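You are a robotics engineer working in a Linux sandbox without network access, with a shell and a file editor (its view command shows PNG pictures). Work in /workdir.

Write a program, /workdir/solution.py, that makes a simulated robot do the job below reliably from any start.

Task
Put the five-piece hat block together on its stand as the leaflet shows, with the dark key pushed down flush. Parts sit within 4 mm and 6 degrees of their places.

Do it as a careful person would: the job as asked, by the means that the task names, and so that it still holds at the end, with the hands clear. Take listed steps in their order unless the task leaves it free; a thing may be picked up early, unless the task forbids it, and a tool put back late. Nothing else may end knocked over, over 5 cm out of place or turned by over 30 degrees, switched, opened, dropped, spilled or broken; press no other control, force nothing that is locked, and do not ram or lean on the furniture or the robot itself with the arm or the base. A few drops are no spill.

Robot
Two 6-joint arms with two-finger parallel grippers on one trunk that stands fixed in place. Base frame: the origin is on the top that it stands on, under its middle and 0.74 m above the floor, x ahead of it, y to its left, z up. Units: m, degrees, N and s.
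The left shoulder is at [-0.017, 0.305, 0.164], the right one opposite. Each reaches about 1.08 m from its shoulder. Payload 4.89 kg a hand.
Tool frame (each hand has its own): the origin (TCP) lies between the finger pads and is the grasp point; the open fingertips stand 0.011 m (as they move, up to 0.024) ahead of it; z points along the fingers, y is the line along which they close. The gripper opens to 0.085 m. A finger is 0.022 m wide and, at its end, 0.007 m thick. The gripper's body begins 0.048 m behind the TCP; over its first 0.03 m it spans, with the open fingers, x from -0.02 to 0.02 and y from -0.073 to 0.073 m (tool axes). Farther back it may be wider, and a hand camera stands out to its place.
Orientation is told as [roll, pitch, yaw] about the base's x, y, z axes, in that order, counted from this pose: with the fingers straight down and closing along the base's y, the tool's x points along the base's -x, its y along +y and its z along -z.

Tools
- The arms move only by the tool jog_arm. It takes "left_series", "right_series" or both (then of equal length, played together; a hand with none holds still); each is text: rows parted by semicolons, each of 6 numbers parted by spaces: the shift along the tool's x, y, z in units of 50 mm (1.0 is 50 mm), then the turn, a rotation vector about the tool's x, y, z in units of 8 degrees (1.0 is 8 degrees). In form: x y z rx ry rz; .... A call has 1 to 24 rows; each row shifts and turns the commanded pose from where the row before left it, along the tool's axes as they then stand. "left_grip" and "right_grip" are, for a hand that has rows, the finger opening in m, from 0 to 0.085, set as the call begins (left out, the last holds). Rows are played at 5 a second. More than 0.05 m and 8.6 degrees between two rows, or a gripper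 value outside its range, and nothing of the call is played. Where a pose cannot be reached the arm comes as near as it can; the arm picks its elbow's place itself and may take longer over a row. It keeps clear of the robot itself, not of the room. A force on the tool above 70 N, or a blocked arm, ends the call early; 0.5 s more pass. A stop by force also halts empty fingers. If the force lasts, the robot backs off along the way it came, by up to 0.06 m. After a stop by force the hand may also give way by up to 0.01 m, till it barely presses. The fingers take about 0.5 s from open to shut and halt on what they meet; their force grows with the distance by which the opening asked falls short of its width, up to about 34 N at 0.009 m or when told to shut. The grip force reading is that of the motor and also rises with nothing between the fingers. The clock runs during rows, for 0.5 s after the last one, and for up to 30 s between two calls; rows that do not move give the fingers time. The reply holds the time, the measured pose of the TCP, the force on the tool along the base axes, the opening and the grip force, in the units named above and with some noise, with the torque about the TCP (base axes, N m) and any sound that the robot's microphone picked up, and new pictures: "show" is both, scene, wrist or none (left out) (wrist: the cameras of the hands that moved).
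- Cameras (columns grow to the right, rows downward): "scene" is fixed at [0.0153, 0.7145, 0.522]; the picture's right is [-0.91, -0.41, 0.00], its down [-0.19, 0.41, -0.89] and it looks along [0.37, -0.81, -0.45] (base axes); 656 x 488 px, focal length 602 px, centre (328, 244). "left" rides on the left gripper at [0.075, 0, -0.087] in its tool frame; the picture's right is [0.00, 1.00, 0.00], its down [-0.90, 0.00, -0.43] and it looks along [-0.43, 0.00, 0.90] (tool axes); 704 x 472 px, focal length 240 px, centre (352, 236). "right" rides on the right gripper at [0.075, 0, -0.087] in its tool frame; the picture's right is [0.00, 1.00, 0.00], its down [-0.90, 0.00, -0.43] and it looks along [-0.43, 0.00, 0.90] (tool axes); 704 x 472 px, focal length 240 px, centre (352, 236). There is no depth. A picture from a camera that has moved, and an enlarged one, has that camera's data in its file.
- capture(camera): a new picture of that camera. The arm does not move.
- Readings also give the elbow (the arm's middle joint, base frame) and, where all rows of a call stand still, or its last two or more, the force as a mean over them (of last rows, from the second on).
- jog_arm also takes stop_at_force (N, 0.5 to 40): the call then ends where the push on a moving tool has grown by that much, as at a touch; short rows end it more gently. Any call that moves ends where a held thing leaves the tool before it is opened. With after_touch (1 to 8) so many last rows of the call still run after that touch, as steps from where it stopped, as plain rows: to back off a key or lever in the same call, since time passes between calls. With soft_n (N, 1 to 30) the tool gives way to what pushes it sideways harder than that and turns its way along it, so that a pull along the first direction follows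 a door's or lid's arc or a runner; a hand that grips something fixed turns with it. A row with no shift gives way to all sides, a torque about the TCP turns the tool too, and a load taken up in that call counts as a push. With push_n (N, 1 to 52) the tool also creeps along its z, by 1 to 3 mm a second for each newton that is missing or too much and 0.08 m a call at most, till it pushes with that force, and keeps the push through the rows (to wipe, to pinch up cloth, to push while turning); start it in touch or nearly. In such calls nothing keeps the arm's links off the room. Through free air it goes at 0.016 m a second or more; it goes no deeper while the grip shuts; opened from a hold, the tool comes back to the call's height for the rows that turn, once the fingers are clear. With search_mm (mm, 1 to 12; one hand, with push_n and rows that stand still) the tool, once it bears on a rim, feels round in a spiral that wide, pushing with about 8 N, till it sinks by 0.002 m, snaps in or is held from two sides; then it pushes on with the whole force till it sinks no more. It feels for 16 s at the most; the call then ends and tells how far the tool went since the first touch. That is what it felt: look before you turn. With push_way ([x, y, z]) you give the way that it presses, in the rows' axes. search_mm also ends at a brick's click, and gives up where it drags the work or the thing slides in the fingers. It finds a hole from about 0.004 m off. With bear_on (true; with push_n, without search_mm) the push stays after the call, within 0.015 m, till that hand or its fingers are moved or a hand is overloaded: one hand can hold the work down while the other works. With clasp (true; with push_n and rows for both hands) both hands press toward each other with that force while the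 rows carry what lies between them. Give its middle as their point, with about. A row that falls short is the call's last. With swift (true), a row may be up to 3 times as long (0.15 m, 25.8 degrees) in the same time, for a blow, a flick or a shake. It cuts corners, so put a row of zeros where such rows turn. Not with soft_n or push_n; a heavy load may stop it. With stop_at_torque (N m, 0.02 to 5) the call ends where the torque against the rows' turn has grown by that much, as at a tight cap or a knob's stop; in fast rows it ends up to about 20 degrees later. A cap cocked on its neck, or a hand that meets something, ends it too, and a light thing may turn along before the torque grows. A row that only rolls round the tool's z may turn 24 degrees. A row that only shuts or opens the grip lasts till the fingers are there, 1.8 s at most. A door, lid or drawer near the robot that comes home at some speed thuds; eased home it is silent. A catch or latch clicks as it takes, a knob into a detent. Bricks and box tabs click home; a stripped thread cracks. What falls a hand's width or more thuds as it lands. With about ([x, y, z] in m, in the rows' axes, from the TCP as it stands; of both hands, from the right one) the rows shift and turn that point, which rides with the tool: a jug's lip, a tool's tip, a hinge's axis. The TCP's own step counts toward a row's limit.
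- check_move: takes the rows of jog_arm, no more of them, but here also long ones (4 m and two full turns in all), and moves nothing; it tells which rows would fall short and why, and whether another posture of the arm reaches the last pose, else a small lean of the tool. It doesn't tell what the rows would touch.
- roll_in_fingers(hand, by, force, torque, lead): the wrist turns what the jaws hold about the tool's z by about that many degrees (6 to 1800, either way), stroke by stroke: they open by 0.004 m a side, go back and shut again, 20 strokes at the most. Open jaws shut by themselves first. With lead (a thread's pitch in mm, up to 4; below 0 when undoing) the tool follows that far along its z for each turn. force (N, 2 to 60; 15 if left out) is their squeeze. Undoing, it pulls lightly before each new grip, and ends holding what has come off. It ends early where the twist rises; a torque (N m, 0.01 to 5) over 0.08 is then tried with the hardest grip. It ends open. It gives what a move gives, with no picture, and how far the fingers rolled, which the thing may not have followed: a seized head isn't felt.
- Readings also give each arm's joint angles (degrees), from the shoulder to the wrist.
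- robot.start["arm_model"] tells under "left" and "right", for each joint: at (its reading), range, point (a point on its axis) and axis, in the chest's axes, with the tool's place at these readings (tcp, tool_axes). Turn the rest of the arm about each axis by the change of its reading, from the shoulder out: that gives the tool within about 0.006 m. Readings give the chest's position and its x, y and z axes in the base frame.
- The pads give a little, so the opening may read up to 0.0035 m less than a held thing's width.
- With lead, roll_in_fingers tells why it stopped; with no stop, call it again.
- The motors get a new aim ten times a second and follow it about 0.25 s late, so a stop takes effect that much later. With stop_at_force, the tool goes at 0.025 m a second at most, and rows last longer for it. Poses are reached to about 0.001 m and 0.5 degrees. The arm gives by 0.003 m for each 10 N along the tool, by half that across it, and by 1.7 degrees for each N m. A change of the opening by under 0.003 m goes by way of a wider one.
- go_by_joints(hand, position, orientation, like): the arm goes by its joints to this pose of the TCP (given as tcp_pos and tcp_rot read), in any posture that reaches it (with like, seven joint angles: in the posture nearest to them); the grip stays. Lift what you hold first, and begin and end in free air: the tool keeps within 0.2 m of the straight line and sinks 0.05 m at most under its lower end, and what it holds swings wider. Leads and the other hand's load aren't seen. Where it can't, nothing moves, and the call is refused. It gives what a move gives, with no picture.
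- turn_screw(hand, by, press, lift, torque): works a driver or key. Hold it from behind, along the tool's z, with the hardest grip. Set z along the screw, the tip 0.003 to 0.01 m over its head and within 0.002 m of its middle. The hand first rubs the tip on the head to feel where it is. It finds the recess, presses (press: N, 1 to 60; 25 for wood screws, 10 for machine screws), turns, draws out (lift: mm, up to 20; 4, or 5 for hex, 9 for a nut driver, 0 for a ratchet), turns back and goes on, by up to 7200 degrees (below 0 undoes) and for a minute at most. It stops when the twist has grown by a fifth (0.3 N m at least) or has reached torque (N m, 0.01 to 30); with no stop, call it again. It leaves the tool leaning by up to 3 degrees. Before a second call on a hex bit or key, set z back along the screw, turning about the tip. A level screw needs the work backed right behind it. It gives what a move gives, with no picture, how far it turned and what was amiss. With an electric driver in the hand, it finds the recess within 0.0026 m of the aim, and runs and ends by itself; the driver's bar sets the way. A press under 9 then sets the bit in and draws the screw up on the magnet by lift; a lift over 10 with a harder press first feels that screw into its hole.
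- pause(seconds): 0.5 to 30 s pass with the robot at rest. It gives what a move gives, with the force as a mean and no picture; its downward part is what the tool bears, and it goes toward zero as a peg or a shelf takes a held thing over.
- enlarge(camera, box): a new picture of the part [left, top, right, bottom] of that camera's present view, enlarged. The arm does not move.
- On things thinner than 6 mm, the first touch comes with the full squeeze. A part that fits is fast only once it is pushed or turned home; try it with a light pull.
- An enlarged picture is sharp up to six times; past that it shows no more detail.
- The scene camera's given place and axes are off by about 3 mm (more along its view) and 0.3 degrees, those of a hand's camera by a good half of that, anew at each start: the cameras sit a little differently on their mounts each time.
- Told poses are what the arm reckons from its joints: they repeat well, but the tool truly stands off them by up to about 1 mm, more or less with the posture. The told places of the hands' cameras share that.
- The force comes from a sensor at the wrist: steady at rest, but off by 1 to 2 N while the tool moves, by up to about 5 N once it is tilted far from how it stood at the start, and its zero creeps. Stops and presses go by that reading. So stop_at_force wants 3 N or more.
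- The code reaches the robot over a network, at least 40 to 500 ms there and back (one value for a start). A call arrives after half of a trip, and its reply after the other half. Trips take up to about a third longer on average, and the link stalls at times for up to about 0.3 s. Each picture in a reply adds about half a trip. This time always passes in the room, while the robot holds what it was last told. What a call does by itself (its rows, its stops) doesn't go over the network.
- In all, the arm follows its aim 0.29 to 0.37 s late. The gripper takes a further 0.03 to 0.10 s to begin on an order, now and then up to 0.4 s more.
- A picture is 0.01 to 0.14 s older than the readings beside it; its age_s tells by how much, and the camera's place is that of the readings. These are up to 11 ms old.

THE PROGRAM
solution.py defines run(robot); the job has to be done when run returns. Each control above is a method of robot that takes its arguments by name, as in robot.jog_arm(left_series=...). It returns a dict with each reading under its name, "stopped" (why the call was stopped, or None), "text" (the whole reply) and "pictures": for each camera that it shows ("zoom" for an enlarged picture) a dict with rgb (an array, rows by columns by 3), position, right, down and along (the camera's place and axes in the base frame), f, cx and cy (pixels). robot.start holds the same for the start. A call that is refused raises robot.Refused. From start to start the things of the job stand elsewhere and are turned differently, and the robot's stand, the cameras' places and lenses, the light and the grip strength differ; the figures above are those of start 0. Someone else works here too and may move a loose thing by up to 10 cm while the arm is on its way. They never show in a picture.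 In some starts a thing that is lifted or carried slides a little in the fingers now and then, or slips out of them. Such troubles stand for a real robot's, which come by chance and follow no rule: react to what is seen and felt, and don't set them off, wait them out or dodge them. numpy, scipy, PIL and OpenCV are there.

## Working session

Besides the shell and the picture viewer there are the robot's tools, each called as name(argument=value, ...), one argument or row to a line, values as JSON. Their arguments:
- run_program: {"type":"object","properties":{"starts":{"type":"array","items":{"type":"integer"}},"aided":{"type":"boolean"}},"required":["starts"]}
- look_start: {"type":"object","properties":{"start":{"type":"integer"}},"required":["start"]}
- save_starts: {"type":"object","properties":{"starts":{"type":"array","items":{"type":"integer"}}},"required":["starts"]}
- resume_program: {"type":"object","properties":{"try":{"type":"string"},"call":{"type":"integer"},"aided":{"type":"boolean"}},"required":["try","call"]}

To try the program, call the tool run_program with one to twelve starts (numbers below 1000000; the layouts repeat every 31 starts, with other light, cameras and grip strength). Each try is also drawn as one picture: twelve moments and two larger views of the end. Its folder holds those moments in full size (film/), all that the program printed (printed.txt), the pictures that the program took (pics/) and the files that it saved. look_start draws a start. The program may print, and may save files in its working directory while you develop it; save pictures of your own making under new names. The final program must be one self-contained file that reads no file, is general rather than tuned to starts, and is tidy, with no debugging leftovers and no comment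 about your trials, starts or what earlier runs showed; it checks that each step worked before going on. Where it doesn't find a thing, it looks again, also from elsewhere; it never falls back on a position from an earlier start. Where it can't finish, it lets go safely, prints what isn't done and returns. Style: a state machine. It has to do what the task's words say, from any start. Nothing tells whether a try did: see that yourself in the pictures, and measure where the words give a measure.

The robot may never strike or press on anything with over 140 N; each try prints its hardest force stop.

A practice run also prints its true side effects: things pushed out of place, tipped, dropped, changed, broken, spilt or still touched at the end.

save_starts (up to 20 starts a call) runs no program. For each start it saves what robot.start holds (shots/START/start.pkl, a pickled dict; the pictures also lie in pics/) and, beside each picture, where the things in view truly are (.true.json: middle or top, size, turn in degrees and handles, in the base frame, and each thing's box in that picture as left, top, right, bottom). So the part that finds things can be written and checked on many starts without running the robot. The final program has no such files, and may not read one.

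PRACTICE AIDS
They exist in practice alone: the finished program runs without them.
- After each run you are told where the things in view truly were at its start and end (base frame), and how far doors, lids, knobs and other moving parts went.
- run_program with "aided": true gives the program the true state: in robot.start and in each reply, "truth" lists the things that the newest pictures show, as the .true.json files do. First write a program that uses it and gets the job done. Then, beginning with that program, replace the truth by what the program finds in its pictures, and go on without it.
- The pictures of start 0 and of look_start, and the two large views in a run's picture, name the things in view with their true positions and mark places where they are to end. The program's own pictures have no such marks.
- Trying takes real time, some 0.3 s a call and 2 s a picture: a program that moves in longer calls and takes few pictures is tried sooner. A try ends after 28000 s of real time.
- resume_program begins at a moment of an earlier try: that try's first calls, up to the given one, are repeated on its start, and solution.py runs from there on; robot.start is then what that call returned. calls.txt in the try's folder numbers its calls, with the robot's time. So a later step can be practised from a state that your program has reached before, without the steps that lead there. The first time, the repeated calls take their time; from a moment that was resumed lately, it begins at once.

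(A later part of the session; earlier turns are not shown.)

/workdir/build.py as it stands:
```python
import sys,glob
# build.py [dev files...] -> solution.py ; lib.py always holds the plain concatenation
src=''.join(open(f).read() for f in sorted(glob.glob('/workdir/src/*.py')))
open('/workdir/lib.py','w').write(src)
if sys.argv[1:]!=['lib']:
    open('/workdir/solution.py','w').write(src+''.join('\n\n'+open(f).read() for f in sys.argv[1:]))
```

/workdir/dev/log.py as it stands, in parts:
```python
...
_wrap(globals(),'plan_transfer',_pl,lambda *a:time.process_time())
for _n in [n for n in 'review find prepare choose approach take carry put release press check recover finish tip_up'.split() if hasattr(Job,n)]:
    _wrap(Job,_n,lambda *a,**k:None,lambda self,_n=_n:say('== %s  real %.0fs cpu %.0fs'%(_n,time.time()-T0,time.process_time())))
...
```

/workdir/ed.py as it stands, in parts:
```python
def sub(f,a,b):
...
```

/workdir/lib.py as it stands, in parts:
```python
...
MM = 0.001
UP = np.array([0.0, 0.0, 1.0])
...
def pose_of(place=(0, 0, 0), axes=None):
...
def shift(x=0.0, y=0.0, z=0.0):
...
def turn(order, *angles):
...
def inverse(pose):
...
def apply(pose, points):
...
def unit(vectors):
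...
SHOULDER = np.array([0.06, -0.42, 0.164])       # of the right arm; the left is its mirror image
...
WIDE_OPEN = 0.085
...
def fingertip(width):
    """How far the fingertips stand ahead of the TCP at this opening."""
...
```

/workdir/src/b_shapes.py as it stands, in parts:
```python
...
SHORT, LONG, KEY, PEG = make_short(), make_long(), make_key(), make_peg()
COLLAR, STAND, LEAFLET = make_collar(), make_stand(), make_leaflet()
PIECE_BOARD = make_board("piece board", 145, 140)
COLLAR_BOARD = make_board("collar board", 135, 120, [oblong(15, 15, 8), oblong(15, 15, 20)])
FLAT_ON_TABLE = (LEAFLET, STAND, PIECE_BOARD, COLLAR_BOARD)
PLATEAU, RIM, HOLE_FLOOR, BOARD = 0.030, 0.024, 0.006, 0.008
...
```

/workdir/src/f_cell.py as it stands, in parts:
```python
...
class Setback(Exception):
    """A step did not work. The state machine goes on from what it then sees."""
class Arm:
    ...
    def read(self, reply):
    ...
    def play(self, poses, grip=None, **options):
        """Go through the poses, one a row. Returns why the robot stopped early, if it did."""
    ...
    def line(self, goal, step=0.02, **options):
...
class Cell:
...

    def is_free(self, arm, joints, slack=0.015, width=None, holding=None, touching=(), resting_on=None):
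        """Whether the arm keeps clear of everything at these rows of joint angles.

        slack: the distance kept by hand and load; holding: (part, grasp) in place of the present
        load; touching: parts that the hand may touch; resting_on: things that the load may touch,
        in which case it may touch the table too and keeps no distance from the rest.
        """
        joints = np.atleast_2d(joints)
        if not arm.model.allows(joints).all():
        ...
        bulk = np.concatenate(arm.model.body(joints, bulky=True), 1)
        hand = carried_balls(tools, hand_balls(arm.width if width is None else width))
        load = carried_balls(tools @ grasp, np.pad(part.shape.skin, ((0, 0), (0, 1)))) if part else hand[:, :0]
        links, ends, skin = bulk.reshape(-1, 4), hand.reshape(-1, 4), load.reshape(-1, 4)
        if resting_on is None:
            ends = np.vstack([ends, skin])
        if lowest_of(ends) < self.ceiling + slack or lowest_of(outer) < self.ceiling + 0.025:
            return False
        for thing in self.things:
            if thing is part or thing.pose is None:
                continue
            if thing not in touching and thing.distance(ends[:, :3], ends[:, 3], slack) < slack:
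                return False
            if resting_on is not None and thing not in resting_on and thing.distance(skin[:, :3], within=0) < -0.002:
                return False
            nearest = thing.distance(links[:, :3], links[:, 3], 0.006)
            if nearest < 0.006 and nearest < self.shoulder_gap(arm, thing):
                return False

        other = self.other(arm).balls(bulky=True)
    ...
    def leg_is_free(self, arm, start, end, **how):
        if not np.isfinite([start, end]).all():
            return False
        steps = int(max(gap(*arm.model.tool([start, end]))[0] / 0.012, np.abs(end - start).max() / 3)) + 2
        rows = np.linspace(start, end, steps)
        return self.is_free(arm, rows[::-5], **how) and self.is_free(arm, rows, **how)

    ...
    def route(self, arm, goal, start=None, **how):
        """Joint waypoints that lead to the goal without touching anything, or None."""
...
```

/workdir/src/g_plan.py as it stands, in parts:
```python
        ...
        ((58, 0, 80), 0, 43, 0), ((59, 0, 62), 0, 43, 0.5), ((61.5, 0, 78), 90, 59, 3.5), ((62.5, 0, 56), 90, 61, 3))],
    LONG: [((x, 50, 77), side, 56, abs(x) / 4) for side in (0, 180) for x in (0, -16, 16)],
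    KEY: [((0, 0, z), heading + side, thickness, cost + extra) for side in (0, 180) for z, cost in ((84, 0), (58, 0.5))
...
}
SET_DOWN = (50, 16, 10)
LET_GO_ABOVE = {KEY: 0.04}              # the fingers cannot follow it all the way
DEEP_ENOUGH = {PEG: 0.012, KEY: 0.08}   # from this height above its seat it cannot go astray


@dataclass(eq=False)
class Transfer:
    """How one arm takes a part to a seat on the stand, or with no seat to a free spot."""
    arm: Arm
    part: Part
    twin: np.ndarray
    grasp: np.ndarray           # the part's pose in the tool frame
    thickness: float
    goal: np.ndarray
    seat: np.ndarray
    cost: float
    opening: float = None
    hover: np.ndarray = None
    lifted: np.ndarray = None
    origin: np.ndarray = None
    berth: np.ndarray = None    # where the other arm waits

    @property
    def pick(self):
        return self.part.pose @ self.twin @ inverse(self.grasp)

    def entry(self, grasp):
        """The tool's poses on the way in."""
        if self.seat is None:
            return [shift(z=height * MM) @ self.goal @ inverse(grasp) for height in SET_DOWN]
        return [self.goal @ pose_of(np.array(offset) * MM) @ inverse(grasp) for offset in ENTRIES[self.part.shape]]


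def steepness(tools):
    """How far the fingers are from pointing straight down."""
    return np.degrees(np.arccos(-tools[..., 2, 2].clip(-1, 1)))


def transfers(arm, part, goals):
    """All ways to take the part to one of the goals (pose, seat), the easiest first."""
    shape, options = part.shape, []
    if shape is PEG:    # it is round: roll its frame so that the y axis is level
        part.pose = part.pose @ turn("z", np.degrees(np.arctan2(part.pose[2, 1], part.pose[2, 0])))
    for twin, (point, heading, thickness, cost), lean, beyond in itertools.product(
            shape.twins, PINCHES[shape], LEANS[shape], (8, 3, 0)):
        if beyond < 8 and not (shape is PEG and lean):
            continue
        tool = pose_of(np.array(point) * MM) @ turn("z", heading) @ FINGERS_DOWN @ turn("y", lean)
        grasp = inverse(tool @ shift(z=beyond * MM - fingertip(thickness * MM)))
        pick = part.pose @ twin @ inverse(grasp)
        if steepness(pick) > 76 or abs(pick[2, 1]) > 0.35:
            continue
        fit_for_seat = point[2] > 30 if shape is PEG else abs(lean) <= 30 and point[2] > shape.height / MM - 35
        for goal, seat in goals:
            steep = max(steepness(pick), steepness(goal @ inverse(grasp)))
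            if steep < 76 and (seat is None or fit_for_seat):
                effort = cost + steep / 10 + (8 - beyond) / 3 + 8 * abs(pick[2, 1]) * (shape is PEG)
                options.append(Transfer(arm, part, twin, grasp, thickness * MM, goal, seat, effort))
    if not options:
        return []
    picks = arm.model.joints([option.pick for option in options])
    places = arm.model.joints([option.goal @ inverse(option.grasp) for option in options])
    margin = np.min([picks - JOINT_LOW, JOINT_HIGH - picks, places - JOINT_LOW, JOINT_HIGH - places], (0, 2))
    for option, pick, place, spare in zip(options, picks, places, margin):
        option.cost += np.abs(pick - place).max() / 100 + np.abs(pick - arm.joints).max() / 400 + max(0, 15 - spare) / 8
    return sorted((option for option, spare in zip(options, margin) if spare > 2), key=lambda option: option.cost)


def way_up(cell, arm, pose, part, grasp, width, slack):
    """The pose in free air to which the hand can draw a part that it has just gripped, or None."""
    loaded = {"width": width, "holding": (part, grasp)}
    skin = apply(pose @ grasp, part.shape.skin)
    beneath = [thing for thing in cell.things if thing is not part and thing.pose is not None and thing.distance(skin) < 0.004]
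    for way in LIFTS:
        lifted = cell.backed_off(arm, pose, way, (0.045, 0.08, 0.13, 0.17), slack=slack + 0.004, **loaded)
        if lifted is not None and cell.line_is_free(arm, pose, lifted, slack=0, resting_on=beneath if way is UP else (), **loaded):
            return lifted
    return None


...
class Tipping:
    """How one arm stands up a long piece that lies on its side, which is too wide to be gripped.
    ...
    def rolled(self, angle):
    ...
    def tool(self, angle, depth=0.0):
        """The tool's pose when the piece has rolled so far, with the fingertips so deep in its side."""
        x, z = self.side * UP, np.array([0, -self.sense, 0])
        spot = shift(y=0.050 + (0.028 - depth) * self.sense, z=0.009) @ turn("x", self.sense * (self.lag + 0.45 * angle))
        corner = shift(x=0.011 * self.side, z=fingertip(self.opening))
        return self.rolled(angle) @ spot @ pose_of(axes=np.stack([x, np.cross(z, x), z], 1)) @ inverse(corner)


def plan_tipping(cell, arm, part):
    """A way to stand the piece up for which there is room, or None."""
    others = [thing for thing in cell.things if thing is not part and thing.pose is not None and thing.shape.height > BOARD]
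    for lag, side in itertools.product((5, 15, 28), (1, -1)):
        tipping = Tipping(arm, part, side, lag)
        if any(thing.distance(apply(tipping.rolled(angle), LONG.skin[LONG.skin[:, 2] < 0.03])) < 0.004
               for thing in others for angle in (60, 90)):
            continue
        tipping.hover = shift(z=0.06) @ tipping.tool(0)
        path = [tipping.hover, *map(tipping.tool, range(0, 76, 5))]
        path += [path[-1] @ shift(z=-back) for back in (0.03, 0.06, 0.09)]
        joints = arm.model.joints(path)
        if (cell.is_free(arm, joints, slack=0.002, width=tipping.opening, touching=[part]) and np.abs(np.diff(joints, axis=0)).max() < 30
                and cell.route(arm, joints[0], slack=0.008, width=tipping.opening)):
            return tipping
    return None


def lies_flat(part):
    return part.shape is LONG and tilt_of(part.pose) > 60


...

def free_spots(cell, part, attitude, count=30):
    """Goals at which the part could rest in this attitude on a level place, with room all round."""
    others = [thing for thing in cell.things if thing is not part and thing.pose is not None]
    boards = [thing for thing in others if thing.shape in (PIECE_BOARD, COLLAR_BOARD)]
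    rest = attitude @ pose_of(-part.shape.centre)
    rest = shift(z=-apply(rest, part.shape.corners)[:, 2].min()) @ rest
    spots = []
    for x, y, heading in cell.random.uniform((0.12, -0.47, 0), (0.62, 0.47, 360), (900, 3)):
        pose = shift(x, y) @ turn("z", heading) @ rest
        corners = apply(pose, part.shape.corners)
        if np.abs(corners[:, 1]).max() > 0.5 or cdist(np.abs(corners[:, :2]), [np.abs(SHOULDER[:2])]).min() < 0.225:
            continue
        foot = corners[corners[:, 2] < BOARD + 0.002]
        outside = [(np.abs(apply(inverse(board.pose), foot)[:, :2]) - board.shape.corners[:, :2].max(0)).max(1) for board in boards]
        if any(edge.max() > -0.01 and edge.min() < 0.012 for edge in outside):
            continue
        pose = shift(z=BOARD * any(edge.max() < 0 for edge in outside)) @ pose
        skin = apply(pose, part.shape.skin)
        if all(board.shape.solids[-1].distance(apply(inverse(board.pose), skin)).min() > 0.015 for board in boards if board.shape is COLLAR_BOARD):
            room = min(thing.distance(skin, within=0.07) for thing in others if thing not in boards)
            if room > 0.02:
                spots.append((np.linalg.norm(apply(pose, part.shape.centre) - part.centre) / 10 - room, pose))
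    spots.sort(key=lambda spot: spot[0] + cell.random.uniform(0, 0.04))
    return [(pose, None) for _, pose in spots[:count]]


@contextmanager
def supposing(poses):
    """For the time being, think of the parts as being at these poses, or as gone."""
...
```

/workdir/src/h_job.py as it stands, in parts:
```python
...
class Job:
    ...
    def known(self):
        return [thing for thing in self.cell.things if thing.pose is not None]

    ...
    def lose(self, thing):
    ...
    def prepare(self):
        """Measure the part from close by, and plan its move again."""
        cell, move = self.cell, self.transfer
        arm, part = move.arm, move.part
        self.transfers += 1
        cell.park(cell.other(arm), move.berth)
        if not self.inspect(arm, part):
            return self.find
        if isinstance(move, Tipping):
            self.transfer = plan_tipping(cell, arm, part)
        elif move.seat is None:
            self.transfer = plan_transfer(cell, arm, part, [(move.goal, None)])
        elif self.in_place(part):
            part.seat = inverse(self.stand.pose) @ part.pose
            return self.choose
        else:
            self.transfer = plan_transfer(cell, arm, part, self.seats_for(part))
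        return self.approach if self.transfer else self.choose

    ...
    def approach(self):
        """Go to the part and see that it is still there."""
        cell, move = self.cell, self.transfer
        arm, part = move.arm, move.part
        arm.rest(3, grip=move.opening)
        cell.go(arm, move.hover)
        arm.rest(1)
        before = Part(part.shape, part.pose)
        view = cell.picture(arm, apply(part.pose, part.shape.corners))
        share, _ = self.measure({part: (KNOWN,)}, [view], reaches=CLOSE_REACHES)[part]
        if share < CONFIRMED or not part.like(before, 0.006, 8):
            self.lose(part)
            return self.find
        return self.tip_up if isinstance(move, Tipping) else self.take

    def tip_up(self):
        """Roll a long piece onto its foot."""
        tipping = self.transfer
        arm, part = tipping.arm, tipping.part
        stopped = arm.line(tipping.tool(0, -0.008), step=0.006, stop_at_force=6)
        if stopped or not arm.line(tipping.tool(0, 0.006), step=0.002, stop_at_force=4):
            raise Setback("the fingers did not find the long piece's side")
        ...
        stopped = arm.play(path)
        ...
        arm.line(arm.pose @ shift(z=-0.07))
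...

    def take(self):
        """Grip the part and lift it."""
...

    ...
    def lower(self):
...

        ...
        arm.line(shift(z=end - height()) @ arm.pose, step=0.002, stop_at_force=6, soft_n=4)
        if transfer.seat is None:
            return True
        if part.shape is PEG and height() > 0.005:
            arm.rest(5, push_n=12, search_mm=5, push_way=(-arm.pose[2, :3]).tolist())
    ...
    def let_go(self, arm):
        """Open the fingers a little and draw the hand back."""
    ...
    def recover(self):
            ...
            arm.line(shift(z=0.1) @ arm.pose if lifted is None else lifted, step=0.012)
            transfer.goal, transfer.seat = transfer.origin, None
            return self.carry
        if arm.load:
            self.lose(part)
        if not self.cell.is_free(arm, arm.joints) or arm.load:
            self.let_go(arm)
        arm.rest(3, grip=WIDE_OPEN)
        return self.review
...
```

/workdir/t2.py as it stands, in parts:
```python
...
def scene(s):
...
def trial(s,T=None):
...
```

```bash
cd /workdir && cat ed.py && python3 - <<'E'
from ed import *
sub('src/f_cell.py',"""        rows = np.linspace(start, end, steps)
""","""        rows = np.linspace(start, end, steps)[1:]       # wherever the arm is, it may leave
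""")
sub('src/g_plan.py',"""    LONG: [((x, 50, 77), side, 56, abs(x) / 4) for side in (0, 180) for x in (0, -16, 16)],""",
"""    LONG: [((x, 50, z), side, 56, cost + abs(x) / 4) for side in (0, 180) for x in (0, -16, 16) for z, cost in ((71, 0), (78, 1))],""")
sub('src/g_plan.py',"shape.height / MM - 35","shape.height / MM - 45")
sub('src/g_plan.py',"z=0.009) @ turn","z=0.007) @ turn")
s=open('src/g_plan.py').read()
a=s.index('def plan_tipping'); b=s.index('def lies_flat')
s=s[:a]+'''@dataclass(eq=False)
class Shove:
    """How one arm slides a lying long piece toward its crown, to make room at its foot."""
    arm: Arm
    part: Part
    side: int
    distance: float
    opening: float = WIDE_OPEN
    hover: np.ndarray = None
    berth: np.ndarray = None

    def tool(self, travel):
        """The tool's pose when both fingers have pushed the foot so far."""
        ahead = unit(self.part.pose[:3, 2] * (1, 1, 0))
        place = self.part.pose[:3, 3] * (1, 1, 0) + ahead * (travel - 0.011) + UP * (self.part.lowest + 0.018 + fingertip(self.opening))
        return pose_of(place, np.stack([self.side * ahead, self.side * np.cross(ahead, UP), -UP], 1))


def path_is_free(cell, move, path):
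    """Whether the hand can get to the first of these poses and go through the others."""
    joints = move.arm.model.joints(path)
    move.hover = path[0]
    return (cell.is_free(move.arm, joints, slack=0.002, width=move.opening, touching=[move.part])
            and np.abs(np.diff(joints, axis=0)).max() < 30 and cell.route(move.arm, joints[0], slack=0.008, width=move.opening))


def roll_for(cell, arm, part, level):
    """A tipping for which there is room, onto a level place if that is asked for, or None."""
    others = [thing for thing in cell.besides(part) if thing.shape is not PIECE_BOARD]
    for lag, side in itertools.product((5, 15, 28), (1, -1)):
        tipping = Tipping(arm, part, side, lag)
        if level and ground_under(cell, apply(tipping.rolled(90), LONG.skin)) is None:
            return None
        if any(thing.distance(apply(shift(z=0.006) @ tipping.rolled(angle), LONG.skin)) < 0.003 for thing in others for angle in (60, 90)):
            return None
        path = [shift(z=0.06) @ tipping.tool(0), *map(tipping.tool, range(0, 76, 5))]
        if path_is_free(cell, tipping, path + [path[-1] @ shift(z=-back) for back in (0.03, 0.06, 0.09)]):
            return tipping
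    return None


def shove_for(cell, arm, part):
    """A shove after which the piece can be tipped, or None."""
    for distance, side in itertools.product((0.03, 0.05, 0.075), (1, -1)):
        shove = Shove(arm, part, side, distance)
        goal = shove.tool(distance) @ inverse(shove.tool(0)) @ part.pose
        skin = apply(shift(z=0.004) @ goal, LONG.skin)
        if np.abs(skin[:, 1]).max() > TABLE_SIDE + 0.03 or any(thing.distance(skin) < 0.001 for thing in cell.besides(part)):
            return None
        path = [shove.tool(travel) for travel in np.linspace(-0.012, distance, 8)]
        if path_is_free(cell, shove, [shift(z=0.07) @ path[0], shift(z=0.035) @ path[0], *path, shift(z=0.07) @ path[-1]]):
            with supposing({part: goal}):
                if roll_for(cell, arm, part, level=True):
                    return shove
    return None


def plan_tipping(cell, arm, part):
    """The next move in standing up a long piece, or None."""
    return roll_for(cell, arm, part, level=True) or shove_for(cell, arm, part) or roll_for(cell, arm, part, level=False)


'''+s[b:]
a=s.index('def free_spots'); b=s.index('@contextmanager\ndef supposing')
s=s[:a]+'''def ground_under(cell, points):
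    """The height of the level place that lies under all the points, or None if a board's edge is there."""
    boards = [thing for thing in cell.besides(None) if thing.shape in BOARDS]
    outside = [(np.abs(apply(inverse(board.pose), points)[:, :2]) - board.shape.corners[:, :2].max(0)).max(1) for board in boards]
    if any(edge.max() > -0.006 and edge.min() < 0.008 for edge in outside):
        return None
    return BOARD * any(edge.max() < 0 for edge in outside)


def free_spots(cell, part, attitude, count=30):
    """Goals at which the part could rest in this attitude on a level place, with room all round."""
    rest = attitude @ pose_of(-part.shape.centre)
    rest = shift(z=-apply(rest, part.shape.corners)[:, 2].min()) @ rest
    spots = []
    for x, y, heading in cell.random.uniform((0.12, -0.47, 0), (0.62, 0.47, 360), (900, 3)):
        pose = shift(x, y) @ turn("z", heading) @ rest
        corners = apply(pose, part.shape.corners)
        if np.abs(corners[:, 1]).max() > TABLE_SIDE or cdist(np.abs(corners[:, :2]), [np.abs(SHOULDER[:2])]).min() < 0.225:
            continue
        ground = ground_under(cell, corners[corners[:, 2] < BOARD + 0.002])
        if ground is None:
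            continue
        pose = shift(z=ground) @ pose
        skin = apply(pose, part.shape.skin)
        sockets = [COLLAR_BOARD.solids[-1].distance(apply(inverse(thing.pose), skin)).min()
                   for thing in cell.besides(part) if thing.shape is COLLAR_BOARD]
        room = min(thing.distance(skin, within=0.07) for thing in cell.besides(part) if thing.shape not in BOARDS)
        if min([room, *sockets]) > 0.02:
            spots.append((np.linalg.norm(apply(pose, part.shape.centre) - part.centre) / 10 - room, pose))
    spots.sort(key=lambda spot: spot[0] + cell.random.uniform(0, 0.04))
    return [(pose, None) for _, pose in spots[:count]]


'''+s[b:]
s=s.replace("""    beneath = [thing for thing in cell.things if thing is not part and thing.pose is not None and thing.distance(skin) < 0.004]""",
"""    beneath = [thing for thing in cell.besides(part) if thing.distance(skin) < 0.004]""")
s=s.replace("SET_DOWN = (50, 16, 10)\n","SET_DOWN = (50, 16, 10)\nTABLE_SIDE = 0.5                        # nothing is put farther out than this\n")
open('src/g_plan.py','w').write(s)
sub('src/b_shapes.py',"FLAT_ON_TABLE = (LEAFLET, STAND, PIECE_BOARD, COLLAR_BOARD)","BOARDS = (PIECE_BOARD, COLLAR_BOARD)\nFLAT_ON_TABLE = (LEAFLET, STAND, *BOARDS)")
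sub('src/f_cell.py',"""    def is_free(self, arm,""","""    def besides(self, part):
        \"\"\"The things whose places are known, but for the part.\"\"\"
        return [thing for thing in self.things if thing is not part and thing.pose is not None]

    def is_free(self, arm,""")
sub('src/f_cell.py',"""        for thing in self.things:
            if thing is part or thing.pose is None:
                continue
            if thing not in touching""","""        for thing in self.besides(part):
            if thing not in touching""")
sub('src/f_cell.py',"""        for thing in self.things:
            if thing.pose is not None and thing.distance(shoulder[:, 0, :3]""","""        for thing in self.besides(None):
            if thing.distance(shoulder[:, 0, :3]""")
sub('src/f_cell.py',"""                for thing in self.things:
                    if thing.pose is not None and thing.distance(spots) > 0:""","""                for thing in self.besides(None):
                    if thing.distance(spots) > 0:""")
sub('src/h_job.py',"return [thing for thing in self.cell.things if thing.pose is not None]","return self.cell.besides(None)")
sub('src/h_job.py',"thing.shape in (PIECE_BOARD, COLLAR_BOARD)","thing.shape in BOARDS")
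sub('src/h_job.py',"""        if isinstance(move, Tipping):
            self.transfer = plan_tipping""","""        if not isinstance(move, Transfer):
            self.transfer = plan_tipping""")
sub('src/h_job.py',"return self.tip_up if isinstance(move, Tipping) else self.take","return {Transfer: self.take, Tipping: self.tip_up, Shove: self.shove}[type(move)]")
s=open('src/h_job.py').read()
a=s.index('    def tip_up'); b=s.index('    def take')
s=s[:a]+'''    def shove(self):
        """Push a lying long piece along by its foot."""
        shove = self.transfer
        arm, part = shove.arm, shove.part
        if arm.line(shove.tool(-0.012), step=0.006, stop_at_force=6):
            raise Setback("the fingers met something on the way to the long piece")
        arm.line(shove.tool(shove.distance), step=0.004, stop_at_force=12)
        travel = max(0, (arm.pose - shove.tool(0))[:3, 3] @ part.pose[:3, 2])
        arm.play([shove.tool(travel - 0.008)] + [shift(z=height) @ shove.tool(travel - 0.008) for height in (0.01, 0.04, 0.07)])
        part.pose = shove.tool(travel) @ inverse(shove.tool(0)) @ part.pose
        return self.choose

    def tip_up(self):
        """Roll a long piece onto its foot, and look for it anew."""
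        tipping = self.transfer
        arm, part = tipping.arm, tipping.part
        stopped = arm.line(tipping.tool(0, -0.008), step=0.006, stop_at_force=6)
        if stopped or not arm.line(tipping.tool(0, 0.006), step=0.002, stop_at_force=4):
            raise Setback("the fingers did not find the long piece's side")
        touch = (arm.pose - tipping.tool(0))[:3, 3] @ part.pose[:3, 1] * -tipping.sense
        stopped = arm.play([tipping.tool(angle, touch) for angle in (0, 0, 0, *np.linspace(0, 75, 21))], push_n=26)
        arm.line(arm.pose @ shift(z=-0.02), step=0.002)
        arm.line(arm.pose @ shift(z=-0.07))
        if stopped:
            raise Setback("the long piece would not roll")
        part.pose = tipping.rolled(90)
        part.lose()
        return self.find

'''+s[b:]
open('src/h_job.py','w').write(s)
sub('src/h_job.py',"""        if transfer.seat is None:
            return self.choose
        part.seat""","""        if transfer.seat is None:
            return self.review if transfer.given_up else self.choose
        part.seat""")
sub('src/h_job.py',"""            transfer.goal, transfer.seat = transfer.origin, None
            return self.carry
        if arm.load:
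            self.lose(part)
        if not self.cell.is_free(arm, arm.joints) or arm.load:
            self.let_go(arm)
""","""            transfer.goal, transfer.seat, transfer.given_up = transfer.origin, None, True
            return self.carry
        if arm.load:
            arm.load = arm.grasp = None
            self.lose(part)
            self.let_go(arm)
        elif not self.cell.is_free(arm, arm.joints):
            self.let_go(arm)
""")
sub('src/g_plan.py',"""    berth: np.ndarray = None    # where the other arm waits
""","""    berth: np.ndarray = None    # where the other arm waits
    given_up: bool = False
""")
sub('dev/log.py',"finish tip_up'","finish tip_up shove'")
E
python3 build.py lib && cat > t8.py <<'E'
from t2 import *
T=scene(6); L=[p for p in T if lies_flat(p)][0]; L.pose=pose_of((.2795,-.3424,-.0223))@turn('xyz',89.7,0.1,-1)
trial(6,T); trial(6)
E
python3 t8.py
```

```text
def sub(f,a,b):
    f=f if '/' in f else '/workdir/src/'+f
    s=open(f).read(); assert s.count(a)==1,(f,s.count(a),a); open(f,'w').write(s.replace(a,b))
def between(f,a,b,new):
    """replace from the start of a up to the start of b (b None: the end)"""
    f=f if '/' in f else '/workdir/src/'+f
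    s=open(f).read(); assert s.count(a)==1,(f,s.count(a),a); i=s.index(a); j=len(s) if b is None else s.index(b,i+1)
    open(f,'w').write(s[:i]+new+s[j:])
6 peg:l2 col:l1 sho:r1 sho:r1 lon:r2 tip:r lon:r2 key:r1 13s 276 calls
6 peg:l2 col:l1 sho:r1 sho:r1 lon:r2 tip:r lon:r1 key:r1 15s 291 calls
```

```bash
cd /workdir && (timeout 560 python3 t2.py 1 5 10 11 13 16 17 18 > o1.txt 2>&1 & timeout 560 python3 t2.py 21 23 24 26 28 29 30 20 22 25 27 > o2.txt 2>&1; wait); cat o1.txt o2.txt | cut -c1-250; python3 build.py dev/log.py
```

```text
1 peg:l0 col:l1 sho:r3 sho:r2 lon:r1 lon:r0 12s 226 calls
5 peg:l0 col:l1 sho:r4 sho:r2 lon:r4 lon:r0 key:r2 14s 256 calls
10 col:l1 sho:r1 sho:r2 lon:r2 lon:r2 key:r1 10s 227 calls
11 peg:l1 col:l1 sho:r1 sho:r1 lon:r1 lon:r2 key:r1 13s 257 calls
13 peg:l2 col:l1 sho:r0 sho:r4 lon:r1 lon:r2 11s 216 calls
16 peg:l0 col:l1 sho:r1 sho:r1 lon:r1 lon:r0 key:r1 13s 256 calls
17 peg:l1 col:l1 sho:r2 sho:r1 lon:r2 lon:r1 key:r1 12s 266 calls
18 peg:l1 col:l1 sho:r3 sho:r2 lon:r2 lon:r0 key:r1 12s 270 calls
21 peg:l2 col:l1 sho:r4 sho:r2 lon:r1 lon:r1 key:r1 14s 261 calls
23 peg:l1 col:l1 sho:r0 sho:r3 lon:r1 lon:r0 key:r0 13s 265 calls
24 peg:l10 col:l1 sho:r1 sho:r2 lon:r1 lon:r2 key:r1 12s 273 calls
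26 peg:l0 col:l1 sho:r1 sho:r2 lon:r2 lon:r1 key:r0 12s 259 calls
28 peg:l1 col:l1 sho:r7 sho:r3 lon:r1 lon:r1 key:r1 13s 266 calls
29 peg:l0 col:l1 sho:r5 sho:r2 lon:r1 lon:r2 key:r1 12s 258 calls
30 peg:l1 col:l2 sho:r1 sho:r2 lon:r1 lon:r1 key:r1 12s 262 calls
20 peg:l*4 peg:l1 col:l1 sho:r1 sho:r1 lon:r2 lon:r1 key:r1 19s 296 calls
22 peg:l*11 peg:l1 col:l1 sho:r1 sho:r2 lon:r2 lon:r2 key:r1 19s 294 calls
25 peg:l1 col:l1 sho:r6 sho:r2 lon:r1 lon:r2 key:r1 12s 264 calls
27 peg:l1 col:l1 sho:r1 sho:r~4 sho:r*9 sho:r1 lon:r1 lon:r2 key:l~4 key:r*13 key:r1 24s 395 calls
```

run_program(
  starts=[32,36,37,41,42,44,47,48,49,52,55,59],
)

```text
start 32: the program ran to its end; ended at 837 s after 466 calls; force stops 0; side effects: none; picture: runs/021_start32/film.png
truly, at the start (base frame, m): hat block stand middle [0.345, 0.06, 0.015], turned -90.0 degrees; oval block collar middle [0.289, 0.331, 0.02], turned -42.0 degrees; brass block peg middle [0.468, 0.203, 0.024], turned 151.0 degrees; long block piece middle [0.416, -0.331, 0.063], turned 5.0 degrees; short block piece middle [0.201, -0.32, 0.063], turned -53.0 degrees; long block piece middle [0.325, -0.137, 0.063], turned -105.0 degrees; short block piece middle [0.315, -0.298, 0.063], turned -27.0 degrees; dark block key middle [0.156, -0.062, 0.055], turned 153.0 degrees; hat block leaflet middle [0.6, 0.06, 0.133], turned -90.0 degrees; block piece board middle [0.323, -0.234, 0.004], turned -96.0 degrees; collar board middle [0.35, 0.335, 0.01], turned -90.0 degrees
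truly, at the end (base frame, m): hat block stand middle [0.26, 0.077, 0.015], turned -91.0 degrees; oval block collar middle [0.26, 0.078, 0.036], turned -90.0 degrees; brass block peg middle [0.26, 0.077, 0.03], turned 45.0 degrees; long block piece middle [0.261, 0.129, 0.085], turned 89.0 degrees; short block piece middle [0.322, 0.076, 0.085], turned -91.0 degrees; long block piece middle [0.37, -0.038, 0.054], turned -68.0 degrees; short block piece middle [0.197, 0.079, 0.085], turned 89.0 degrees; dark block key middle [0.156, -0.062, 0.055], turned 153.0 degrees
Setback: the left arm was stopped on its way: stopped in row 11 (left hand): the held thing left the tool; the commanded pose is now the measured one
The peg is not where it was.
The stand is not where it was.
Setback: the right arm was stopped on its way: stopped in row 10 (right hand): the held thing left the tool; the commanded pose is now the measured one
The long piece is not where it was.
There is no way to take the long piece.
Not done, still to be put in place: long piece, key.

start 36: the program ran to its end; ended at 841 s after 422 calls; force stops 0; side effects: none; picture: runs/021_start36/film.png
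truly, at the start (base frame, m): hat block stand middle [0.345, -0.002, 0.015], turned -86.0 degrees; oval block collar middle [0.307, 0.327, 0.02], turned 41.0 degrees; brass block peg middle [0.474, 0.149, 0.024], turned 62.0 degrees; long block piece middle [0.373, -0.448, 0.061], turned -12.0 degrees; short block piece middle [0.465, -0.399, 0.063], turned -172.0 degrees; long block piece middle [0.4, -0.262, 0.063], turned -101.0 degrees; short block piece middle [0.14, -0.194, 0.055], turned -18.0 degrees; dark block key middle [0.217, -0.321, 0.063], turned 37.0 degrees; hat block leaflet middle [0.6, 0.01, 0.133], turned -90.0 degrees; block piece board middle [0.35, -0.285, 0.004], turned -90.0 degrees; collar board middle [0.35, 0.285, 0.01], turned -90.0 degrees
truly, at the end (base frame, m): hat block stand middle [0.345, -0.002, 0.015], turned -86.0 degrees; oval block collar middle [0.345, -0.001, 0.036], turned -86.0 degrees; brass block peg middle [0.345, -0.003, 0.03], turned 40.0 degrees; long block piece middle [0.341, 0.049, 0.085], turned 94.0 degrees; short block piece middle [0.409, 0.002, 0.085], turned -86.0 degrees; long block piece middle [0.349, -0.053, 0.085], turned -86.0 degrees; short block piece middle [0.282, -0.006, 0.085], turned 94.0 degrees; dark block key middle [0.345, -0.002, 0.085], turned 94.0 degrees
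The hat block is together.

start 37: the program ran to its end; ended at 1063 s after 592 calls; force stops 0; side effects: none; picture: runs/021_start37/film.png
truly, at the start (base frame, m): hat block stand middle [0.295, 0.11, 0.015], turned -90.0 degrees; oval block collar middle [0.281, 0.376, 0.02], turned -86.0 degrees; brass block peg middle [0.281, 0.376, 0.032], turned -86.0 degrees; long block piece middle [0.174, -0.206, 0.063], turned 168.0 degrees; short block piece middle [0.482, -0.239, 0.055], turned -98.0 degrees; long block piece middle [0.346, -0.416, 0.029], turned -175.0 degrees; short block piece middle [0.301, -0.196, 0.063], turned 152.0 degrees; dark block key middle [0.106, -0.02, 0.055], turned 151.0 degrees; hat block leaflet middle [0.558, 0.083, 0.133], turned -90.0 degrees; block piece board middle [0.3, -0.185, 0.004], turned -90.0 degrees; collar board middle [0.281, 0.376, 0.01], turned -86.0 degrees
truly, at the end (base frame, m): hat block stand middle [0.295, 0.11, 0.015], turned -90.0 degrees; oval block collar middle [0.295, 0.111, 0.036], turned -92.0 degrees; long block piece middle [0.295, 0.059, 0.085], turned -90.0 degrees; short block piece middle [0.231, 0.11, 0.085], turned 90.0 degrees; long block piece middle [0.294, 0.161, 0.085], turned 90.0 degrees; short block piece middle [0.359, 0.11, 0.085], turned -90.0 degrees; dark block key middle [0.294, 0.11, 0.085], turned 90.0 degrees
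Setback: the left arm was stopped on its way: stopped in row 2 (left hand): the held thing left the tool; the commanded pose is now the measured one
The collar is not where it was.
The long piece is not where it was.
The hat block is together.

start 41: the program ran to its end; ended at 711 s after 428 calls; force stops 0; side effects: none; picture: runs/021_start41/film.png
truly, at the start (base frame, m): hat block stand middle [0.341, 0.073, 0.015], turned -88.0 degrees; oval block collar middle [0.321, 0.342, 0.02], turned -89.0 degrees; brass block peg middle [0.321, 0.342, 0.032], turned -89.0 degrees; short block piece middle [0.444, -0.214, 0.063], turned -49.0 degrees; long block piece middle [0.345, -0.135, 0.063], turned 95.0 degrees; short block piece middle [0.159, -0.244, 0.06], turned 75.0 degrees; dark block key middle [0.18, -0.127, 0.063], turned 13.0 degrees; hat block leaflet middle [0.605, 0.066, 0.133], turned -89.0 degrees; collar board middle [0.321, 0.342, 0.01], turned -89.0 degrees; block piece board middle [0.324, -0.232, 0.004], turned -85.0 degrees
truly, at the end (base frame, m): hat block stand middle [0.341, 0.074, 0.015], turned -88.0 degrees; oval block collar middle [0.341, 0.073, 0.036], turned -89.0 degrees; brass block peg middle [0.342, 0.073, 0.03], turned -164.0 degrees; long block piece middle [0.343, 0.022, 0.085], turned -88.0 degrees; short block piece middle [0.405, 0.076, 0.085], turned -88.0 degrees; long block piece middle [0.339, 0.125, 0.085], turned 92.0 degrees; short block piece middle [0.277, 0.072, 0.085], turned 92.0 degrees; dark block key middle [0.342, 0.073, 0.085], turned 92.0 degrees
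The hat block is together.

start 42: the program ran to its end; ended at 879 s after 504 calls; force stops 0; side effects: none; picture: runs/021_start42/film.png
truly, at the start (base frame, m): hat block stand middle [0.345, 0.06, 0.015], turned -90.0 degrees; oval block collar middle [0.35, 0.335, 0.02], turned -90.0 degrees; brass block peg middle [0.275, 0.202, 0.024], turned -126.0 degrees; long block piece middle [0.324, -0.341, 0.063], turned 54.0 degrees; short block piece middle [0.466, -0.213, 0.063], turned -24.0 degrees; long block piece middle [0.354, -0.128, 0.063], turned 93.0 degrees; short block piece middle [0.196, -0.217, 0.063], turned -150.0 degrees; dark block key middle [0.142, -0.116, 0.058], turned 32.0 degrees; hat block leaflet middle [0.607, 0.076, 0.133], turned -91.0 degrees; block piece board middle [0.329, -0.224, 0.004], turned -87.0 degrees; collar board middle [0.35, 0.335, 0.01], turned -90.0 degrees
truly, at the end (base frame, m): hat block stand middle [0.345, 0.06, 0.015], turned -90.0 degrees; oval block collar middle [0.345, 0.06, 0.036], turned -90.0 degrees; brass block peg middle [0.345, 0.06, 0.03], turned -136.0 degrees; long block piece middle [0.345, 0.111, 0.085], turned 90.0 degrees; short block piece middle [0.281, 0.061, 0.085], turned 90.0 degrees; long block piece middle [0.344, 0.009, 0.085], turned -91.0 degrees; short block piece middle [0.409, 0.06, 0.085], turned -90.0 degrees; dark block key middle [0.344, 0.061, 0.085], turned 90.0 degrees
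Setback: the collar slipped out
The collar is not where it was.
The hat block is together.

start 44: the program ran to its end; ended at 1091 s after 555 calls; force stops 0; side effects: none; picture: runs/021_start44/film.png
truly, at the start (base frame, m): hat block stand middle [0.279, 0.006, 0.015], turned -95.0 degrees; oval block collar middle [0.276, 0.278, 0.02], turned -96.0 degrees; brass block peg middle [0.276, 0.278, 0.032], turned -96.0 degrees; long block piece middle [0.373, -0.449, 0.061], turned 55.0 degrees; short block piece middle [0.391, -0.223, 0.063], turned -126.0 degrees; long block piece middle [0.297, -0.253, 0.063], turned -7.0 degrees; short block piece middle [0.21, -0.352, 0.063], turned 162.0 degrees; dark block key middle [0.093, -0.13, 0.027], turned -147.0 degrees; hat block leaflet middle [0.559, -0.017, 0.133], turned -89.0 degrees; collar board middle [0.276, 0.278, 0.01], turned -96.0 degrees
truly, at the end (base frame, m): hat block stand middle [0.279, 0.006, 0.015], turned -95.0 degrees; oval block collar middle [0.279, 0.006, 0.036], turned -96.0 degrees; brass block peg middle [0.279, 0.005, 0.03], turned -111.0 degrees; long block piece middle [0.274, -0.045, 0.085], turned -95.0 degrees; short block piece middle [0.342, 0.001, 0.085], turned -95.0 degrees; long block piece middle [0.283, 0.057, 0.085], turned 86.0 degrees; short block piece middle [0.215, 0.011, 0.085], turned 85.0 degrees; dark block key middle [0.279, 0.006, 0.085], turned 86.0 degrees
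The short piece is not quite in its place.
The hat block is together.

start 47: the program ran to its end; ended at 882 s after 441 calls; force stops 0; side effects: none; picture: runs/021_start47/film.png
truly, at the start (base frame, m): hat block stand middle [0.244, 0.063, 0.015], turned -91.0 degrees; oval block collar middle [0.292, 0.398, 0.02], turned -170.0 degrees; brass block peg middle [0.418, 0.169, 0.024], turned -160.0 degrees; long block piece middle [0.34, -0.399, 0.061], turned 137.0 degrees; short block piece middle [0.415, -0.228, 0.063], turned -156.0 degrees; long block piece middle [0.33, -0.14, 0.063], turned 90.0 degrees; short block piece middle [0.02, -0.16, 0.055], turned 42.0 degrees; dark block key middle [0.334, -0.242, 0.063], turned -79.0 degrees; hat block leaflet middle [0.555, 0.063, 0.133], turned -90.0 degrees; block piece board middle [0.3, -0.235, 0.004], turned -90.0 degrees
truly, at the end (base frame, m): hat block stand middle [0.244, 0.063, 0.015], turned -91.0 degrees; oval block collar middle [0.244, 0.063, 0.036], turned 88.0 degrees; brass block peg middle [0.244, 0.062, 0.03], turned -175.0 degrees; long block piece middle [0.243, 0.011, 0.085], turned -91.0 degrees; short block piece middle [0.307, 0.062, 0.085], turned -91.0 degrees; long block piece middle [0.245, 0.114, 0.085], turned 89.0 degrees; short block piece middle [0.18, 0.065, 0.085], turned 88.0 degrees; dark block key middle [0.244, 0.062, 0.085], turned -91.0 degrees
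The hat block is together.

start 48: the program ran to its end; ended at 1142 s after 605 calls; force stops 0; side effects: none; picture: runs/021_start48/film.png
truly, at the start (base frame, m): hat block stand middle [0.338, 0.064, 0.015], turned -90.0 degrees; oval block collar middle [0.32, 0.373, 0.02], turned -161.0 degrees; brass block peg middle [0.27, 0.204, 0.024], turned 5.0 degrees; long block piece middle [0.287, -0.404, 0.061], turned 164.0 degrees; short block piece middle [0.622, -0.214, 0.055], turned -151.0 degrees; long block piece middle [0.33, -0.148, 0.063], turned 50.0 degrees; short block piece middle [0.192, -0.124, 0.063], turned -7.0 degrees; dark block key middle [0.45, -0.335, 0.063], turned -8.0 degrees; hat block leaflet middle [0.599, 0.058, 0.133], turned -91.0 degrees; collar board middle [0.338, 0.343, 0.01], turned -89.0 degrees; block piece board middle [0.322, -0.238, 0.004], turned -93.0 degrees
truly, at the end (base frame, m): hat block stand middle [0.338, 0.064, 0.015], turned -90.0 degrees; oval block collar middle [0.338, 0.065, 0.036], turned 91.0 degrees; long block piece middle [0.338, 0.013, 0.085], turned -90.0 degrees; short block piece middle [0.401, 0.064, 0.085], turned -91.0 degrees; long block piece middle [0.338, 0.116, 0.085], turned 89.0 degrees; short block piece middle [0.274, 0.066, 0.085], turned 90.0 degrees; dark block key middle [0.338, 0.065, 0.085], turned 90.0 degrees
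The long piece is not where it was.
Setback: not found: long piece
The hat block is together.

start 49: the program ran to its end; ended at 765 s after 439 calls; force stops 0; side effects: none; picture: runs/021_start49/film.png
truly, at the start (base frame, m): hat block stand middle [0.324, -0.033, 0.015], turned -92.0 degrees; oval block collar middle [0.322, 0.232, 0.02], turned -95.0 degrees; brass block peg middle [0.322, 0.232, 0.032], turned -95.0 degrees; long block piece middle [0.308, -0.466, 0.063], turned -171.0 degrees; short block piece middle [0.218, -0.269, 0.063], turned -89.0 degrees; long block piece middle [0.32, -0.199, 0.063], turned 90.0 degrees; short block piece middle [0.464, -0.407, 0.063], turned -164.0 degrees; dark block key middle [0.388, -0.31, 0.063], turned 153.0 degrees; block piece board middle [0.35, -0.335, 0.004], turned -90.0 degrees; hat block leaflet middle [0.603, -0.061, 0.133], turned -90.0 degrees; collar board middle [0.322, 0.232, 0.01], turned -95.0 degrees
truly, at the end (base frame, m): hat block stand middle [0.324, -0.033, 0.015], turned -92.0 degrees; oval block collar middle [0.324, -0.032, 0.036], turned -91.0 degrees; brass block peg middle [0.324, -0.032, 0.03], turned -123.0 degrees; long block piece middle [0.322, -0.084, 0.085], turned -92.0 degrees; short block piece middle [0.261, -0.03, 0.085], turned 88.0 degrees; long block piece middle [0.327, 0.019, 0.085], turned 88.0 degrees; short block piece middle [0.387, -0.035, 0.085], turned -92.0 degrees; dark block key middle [0.324, -0.033, 0.085], turned -92.0 degrees
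The hat block is together.

start 52: the program ran to its end; ended at 711 s after 423 calls; force stops 0; side effects: none; picture: runs/021_start52/film.png
truly, at the start (base frame, m): hat block stand middle [0.276, 0.11, 0.015], turned -88.0 degrees; oval block collar middle [0.3, 0.385, 0.02], turned -90.0 degrees; brass block peg middle [0.224, 0.252, 0.024], turned -140.0 degrees; long block piece middle [0.28, -0.234, 0.063], turned -175.0 degrees; short block piece middle [0.305, -0.397, 0.055], turned -158.0 degrees; long block piece middle [0.334, -0.066, 0.063], turned 86.0 degrees; short block piece middle [0.163, -0.201, 0.063], turned -36.0 degrees; dark block key middle [0.568, -0.19, 0.055], turned 67.0 degrees; hat block leaflet middle [0.551, 0.111, 0.133], turned -90.0 degrees; block piece board middle [0.304, -0.156, 0.004], turned -93.0 degrees
truly, at the end (base frame, m): hat block stand middle [0.276, 0.11, 0.015], turned -88.0 degrees; oval block collar middle [0.275, 0.111, 0.036], turned -89.0 degrees; brass block peg middle [0.275, 0.11, 0.03], turned 174.0 degrees; long block piece middle [0.277, 0.059, 0.085], turned -88.0 degrees; short block piece middle [0.339, 0.112, 0.085], turned -88.0 degrees; long block piece middle [0.274, 0.162, 0.085], turned 92.0 degrees; short block piece middle [0.212, 0.108, 0.085], turned 92.0 degrees; dark block key middle [0.275, 0.11, 0.085], turned 92.0 degrees
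The hat block is together.

start 55: the program ran to its end; ended at 801 s after 453 calls; force stops 0; side effects: none; picture: runs/021_start55/film.png
truly, at the start (base frame, m): hat block stand middle [0.345, 0.01, 0.015], turned -90.0 degrees; oval block collar middle [0.319, 0.346, 0.02], turned 160.0 degrees; brass block peg middle [0.292, 0.143, 0.008], turned 171.0 degrees; long block piece middle [0.384, -0.364, 0.063], turned -1.0 degrees; short block piece middle [0.563, -0.299, 0.055], turned 171.0 degrees; long block piece middle [0.362, -0.173, 0.063], turned 89.0 degrees; short block piece middle [0.302, -0.287, 0.063], turned -78.0 degrees; dark block key middle [0.194, -0.182, 0.063], turned -117.0 degrees; hat block leaflet middle [0.604, 0.034, 0.133], turned -91.0 degrees; collar board middle [0.337, 0.288, 0.01], turned -97.0 degrees; block piece board middle [0.33, -0.267, 0.004], turned -91.0 degrees
truly, at the end (base frame, m): hat block stand middle [0.345, 0.01, 0.015], turned -90.0 degrees; oval block collar middle [0.345, 0.01, 0.036], turned 91.0 degrees; brass block peg middle [0.345, 0.009, 0.03], turned 154.0 degrees; long block piece middle [0.345, -0.041, 0.085], turned -90.0 degrees; short block piece middle [0.409, 0.01, 0.085], turned -90.0 degrees; long block piece middle [0.345, 0.062, 0.085], turned 90.0 degrees; short block piece middle [0.282, 0.01, 0.085], turned 90.0 degrees; dark block key middle [0.345, 0.01, 0.085], turned -90.0 degrees
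The hat block is together.

start 59: the program ran to its end; ended at 761 s after 443 calls; force stops 0; side effects: none; picture: runs/021_start59/film.png
truly, at the start (base frame, m): hat block stand middle [0.289, 0.054, 0.015], turned 4.0 degrees; oval block collar middle [0.333, 0.336, 0.02], turned -86.0 degrees; brass block peg middle [0.333, 0.336, 0.032], turned -86.0 degrees; long block piece middle [0.344, -0.442, 0.055], turned 93.0 degrees; short block piece middle [0.213, -0.325, 0.063], turned -53.0 degrees; long block piece middle [0.371, -0.151, 0.063], turned 87.0 degrees; short block piece middle [0.203, -0.238, 0.063], turned -44.0 degrees; dark block key middle [0.546, -0.217, 0.055], turned 57.0 degrees; hat block leaflet middle [0.607, 0.067, 0.133], turned -89.0 degrees; block piece board middle [0.335, -0.244, 0.004], turned -93.0 degrees; collar board middle [0.333, 0.336, 0.01], turned -86.0 degrees
truly, at the end (base frame, m): hat block stand middle [0.289, 0.054, 0.015], turned 4.0 degrees; oval block collar middle [0.289, 0.054, 0.036], turned -176.0 degrees; brass block peg middle [0.289, 0.053, 0.03], turned -177.0 degrees; long block piece middle [0.34, 0.057, 0.085], turned 4.0 degrees; short block piece middle [0.293, -0.009, 0.085], turned -176.0 degrees; long block piece middle [0.237, 0.051, 0.085], turned -176.0 degrees; short block piece middle [0.284, 0.117, 0.085], turned 4.0 degrees; dark block key middle [0.289, 0.054, 0.085], turned -176.0 degrees
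The hat block is together.
```

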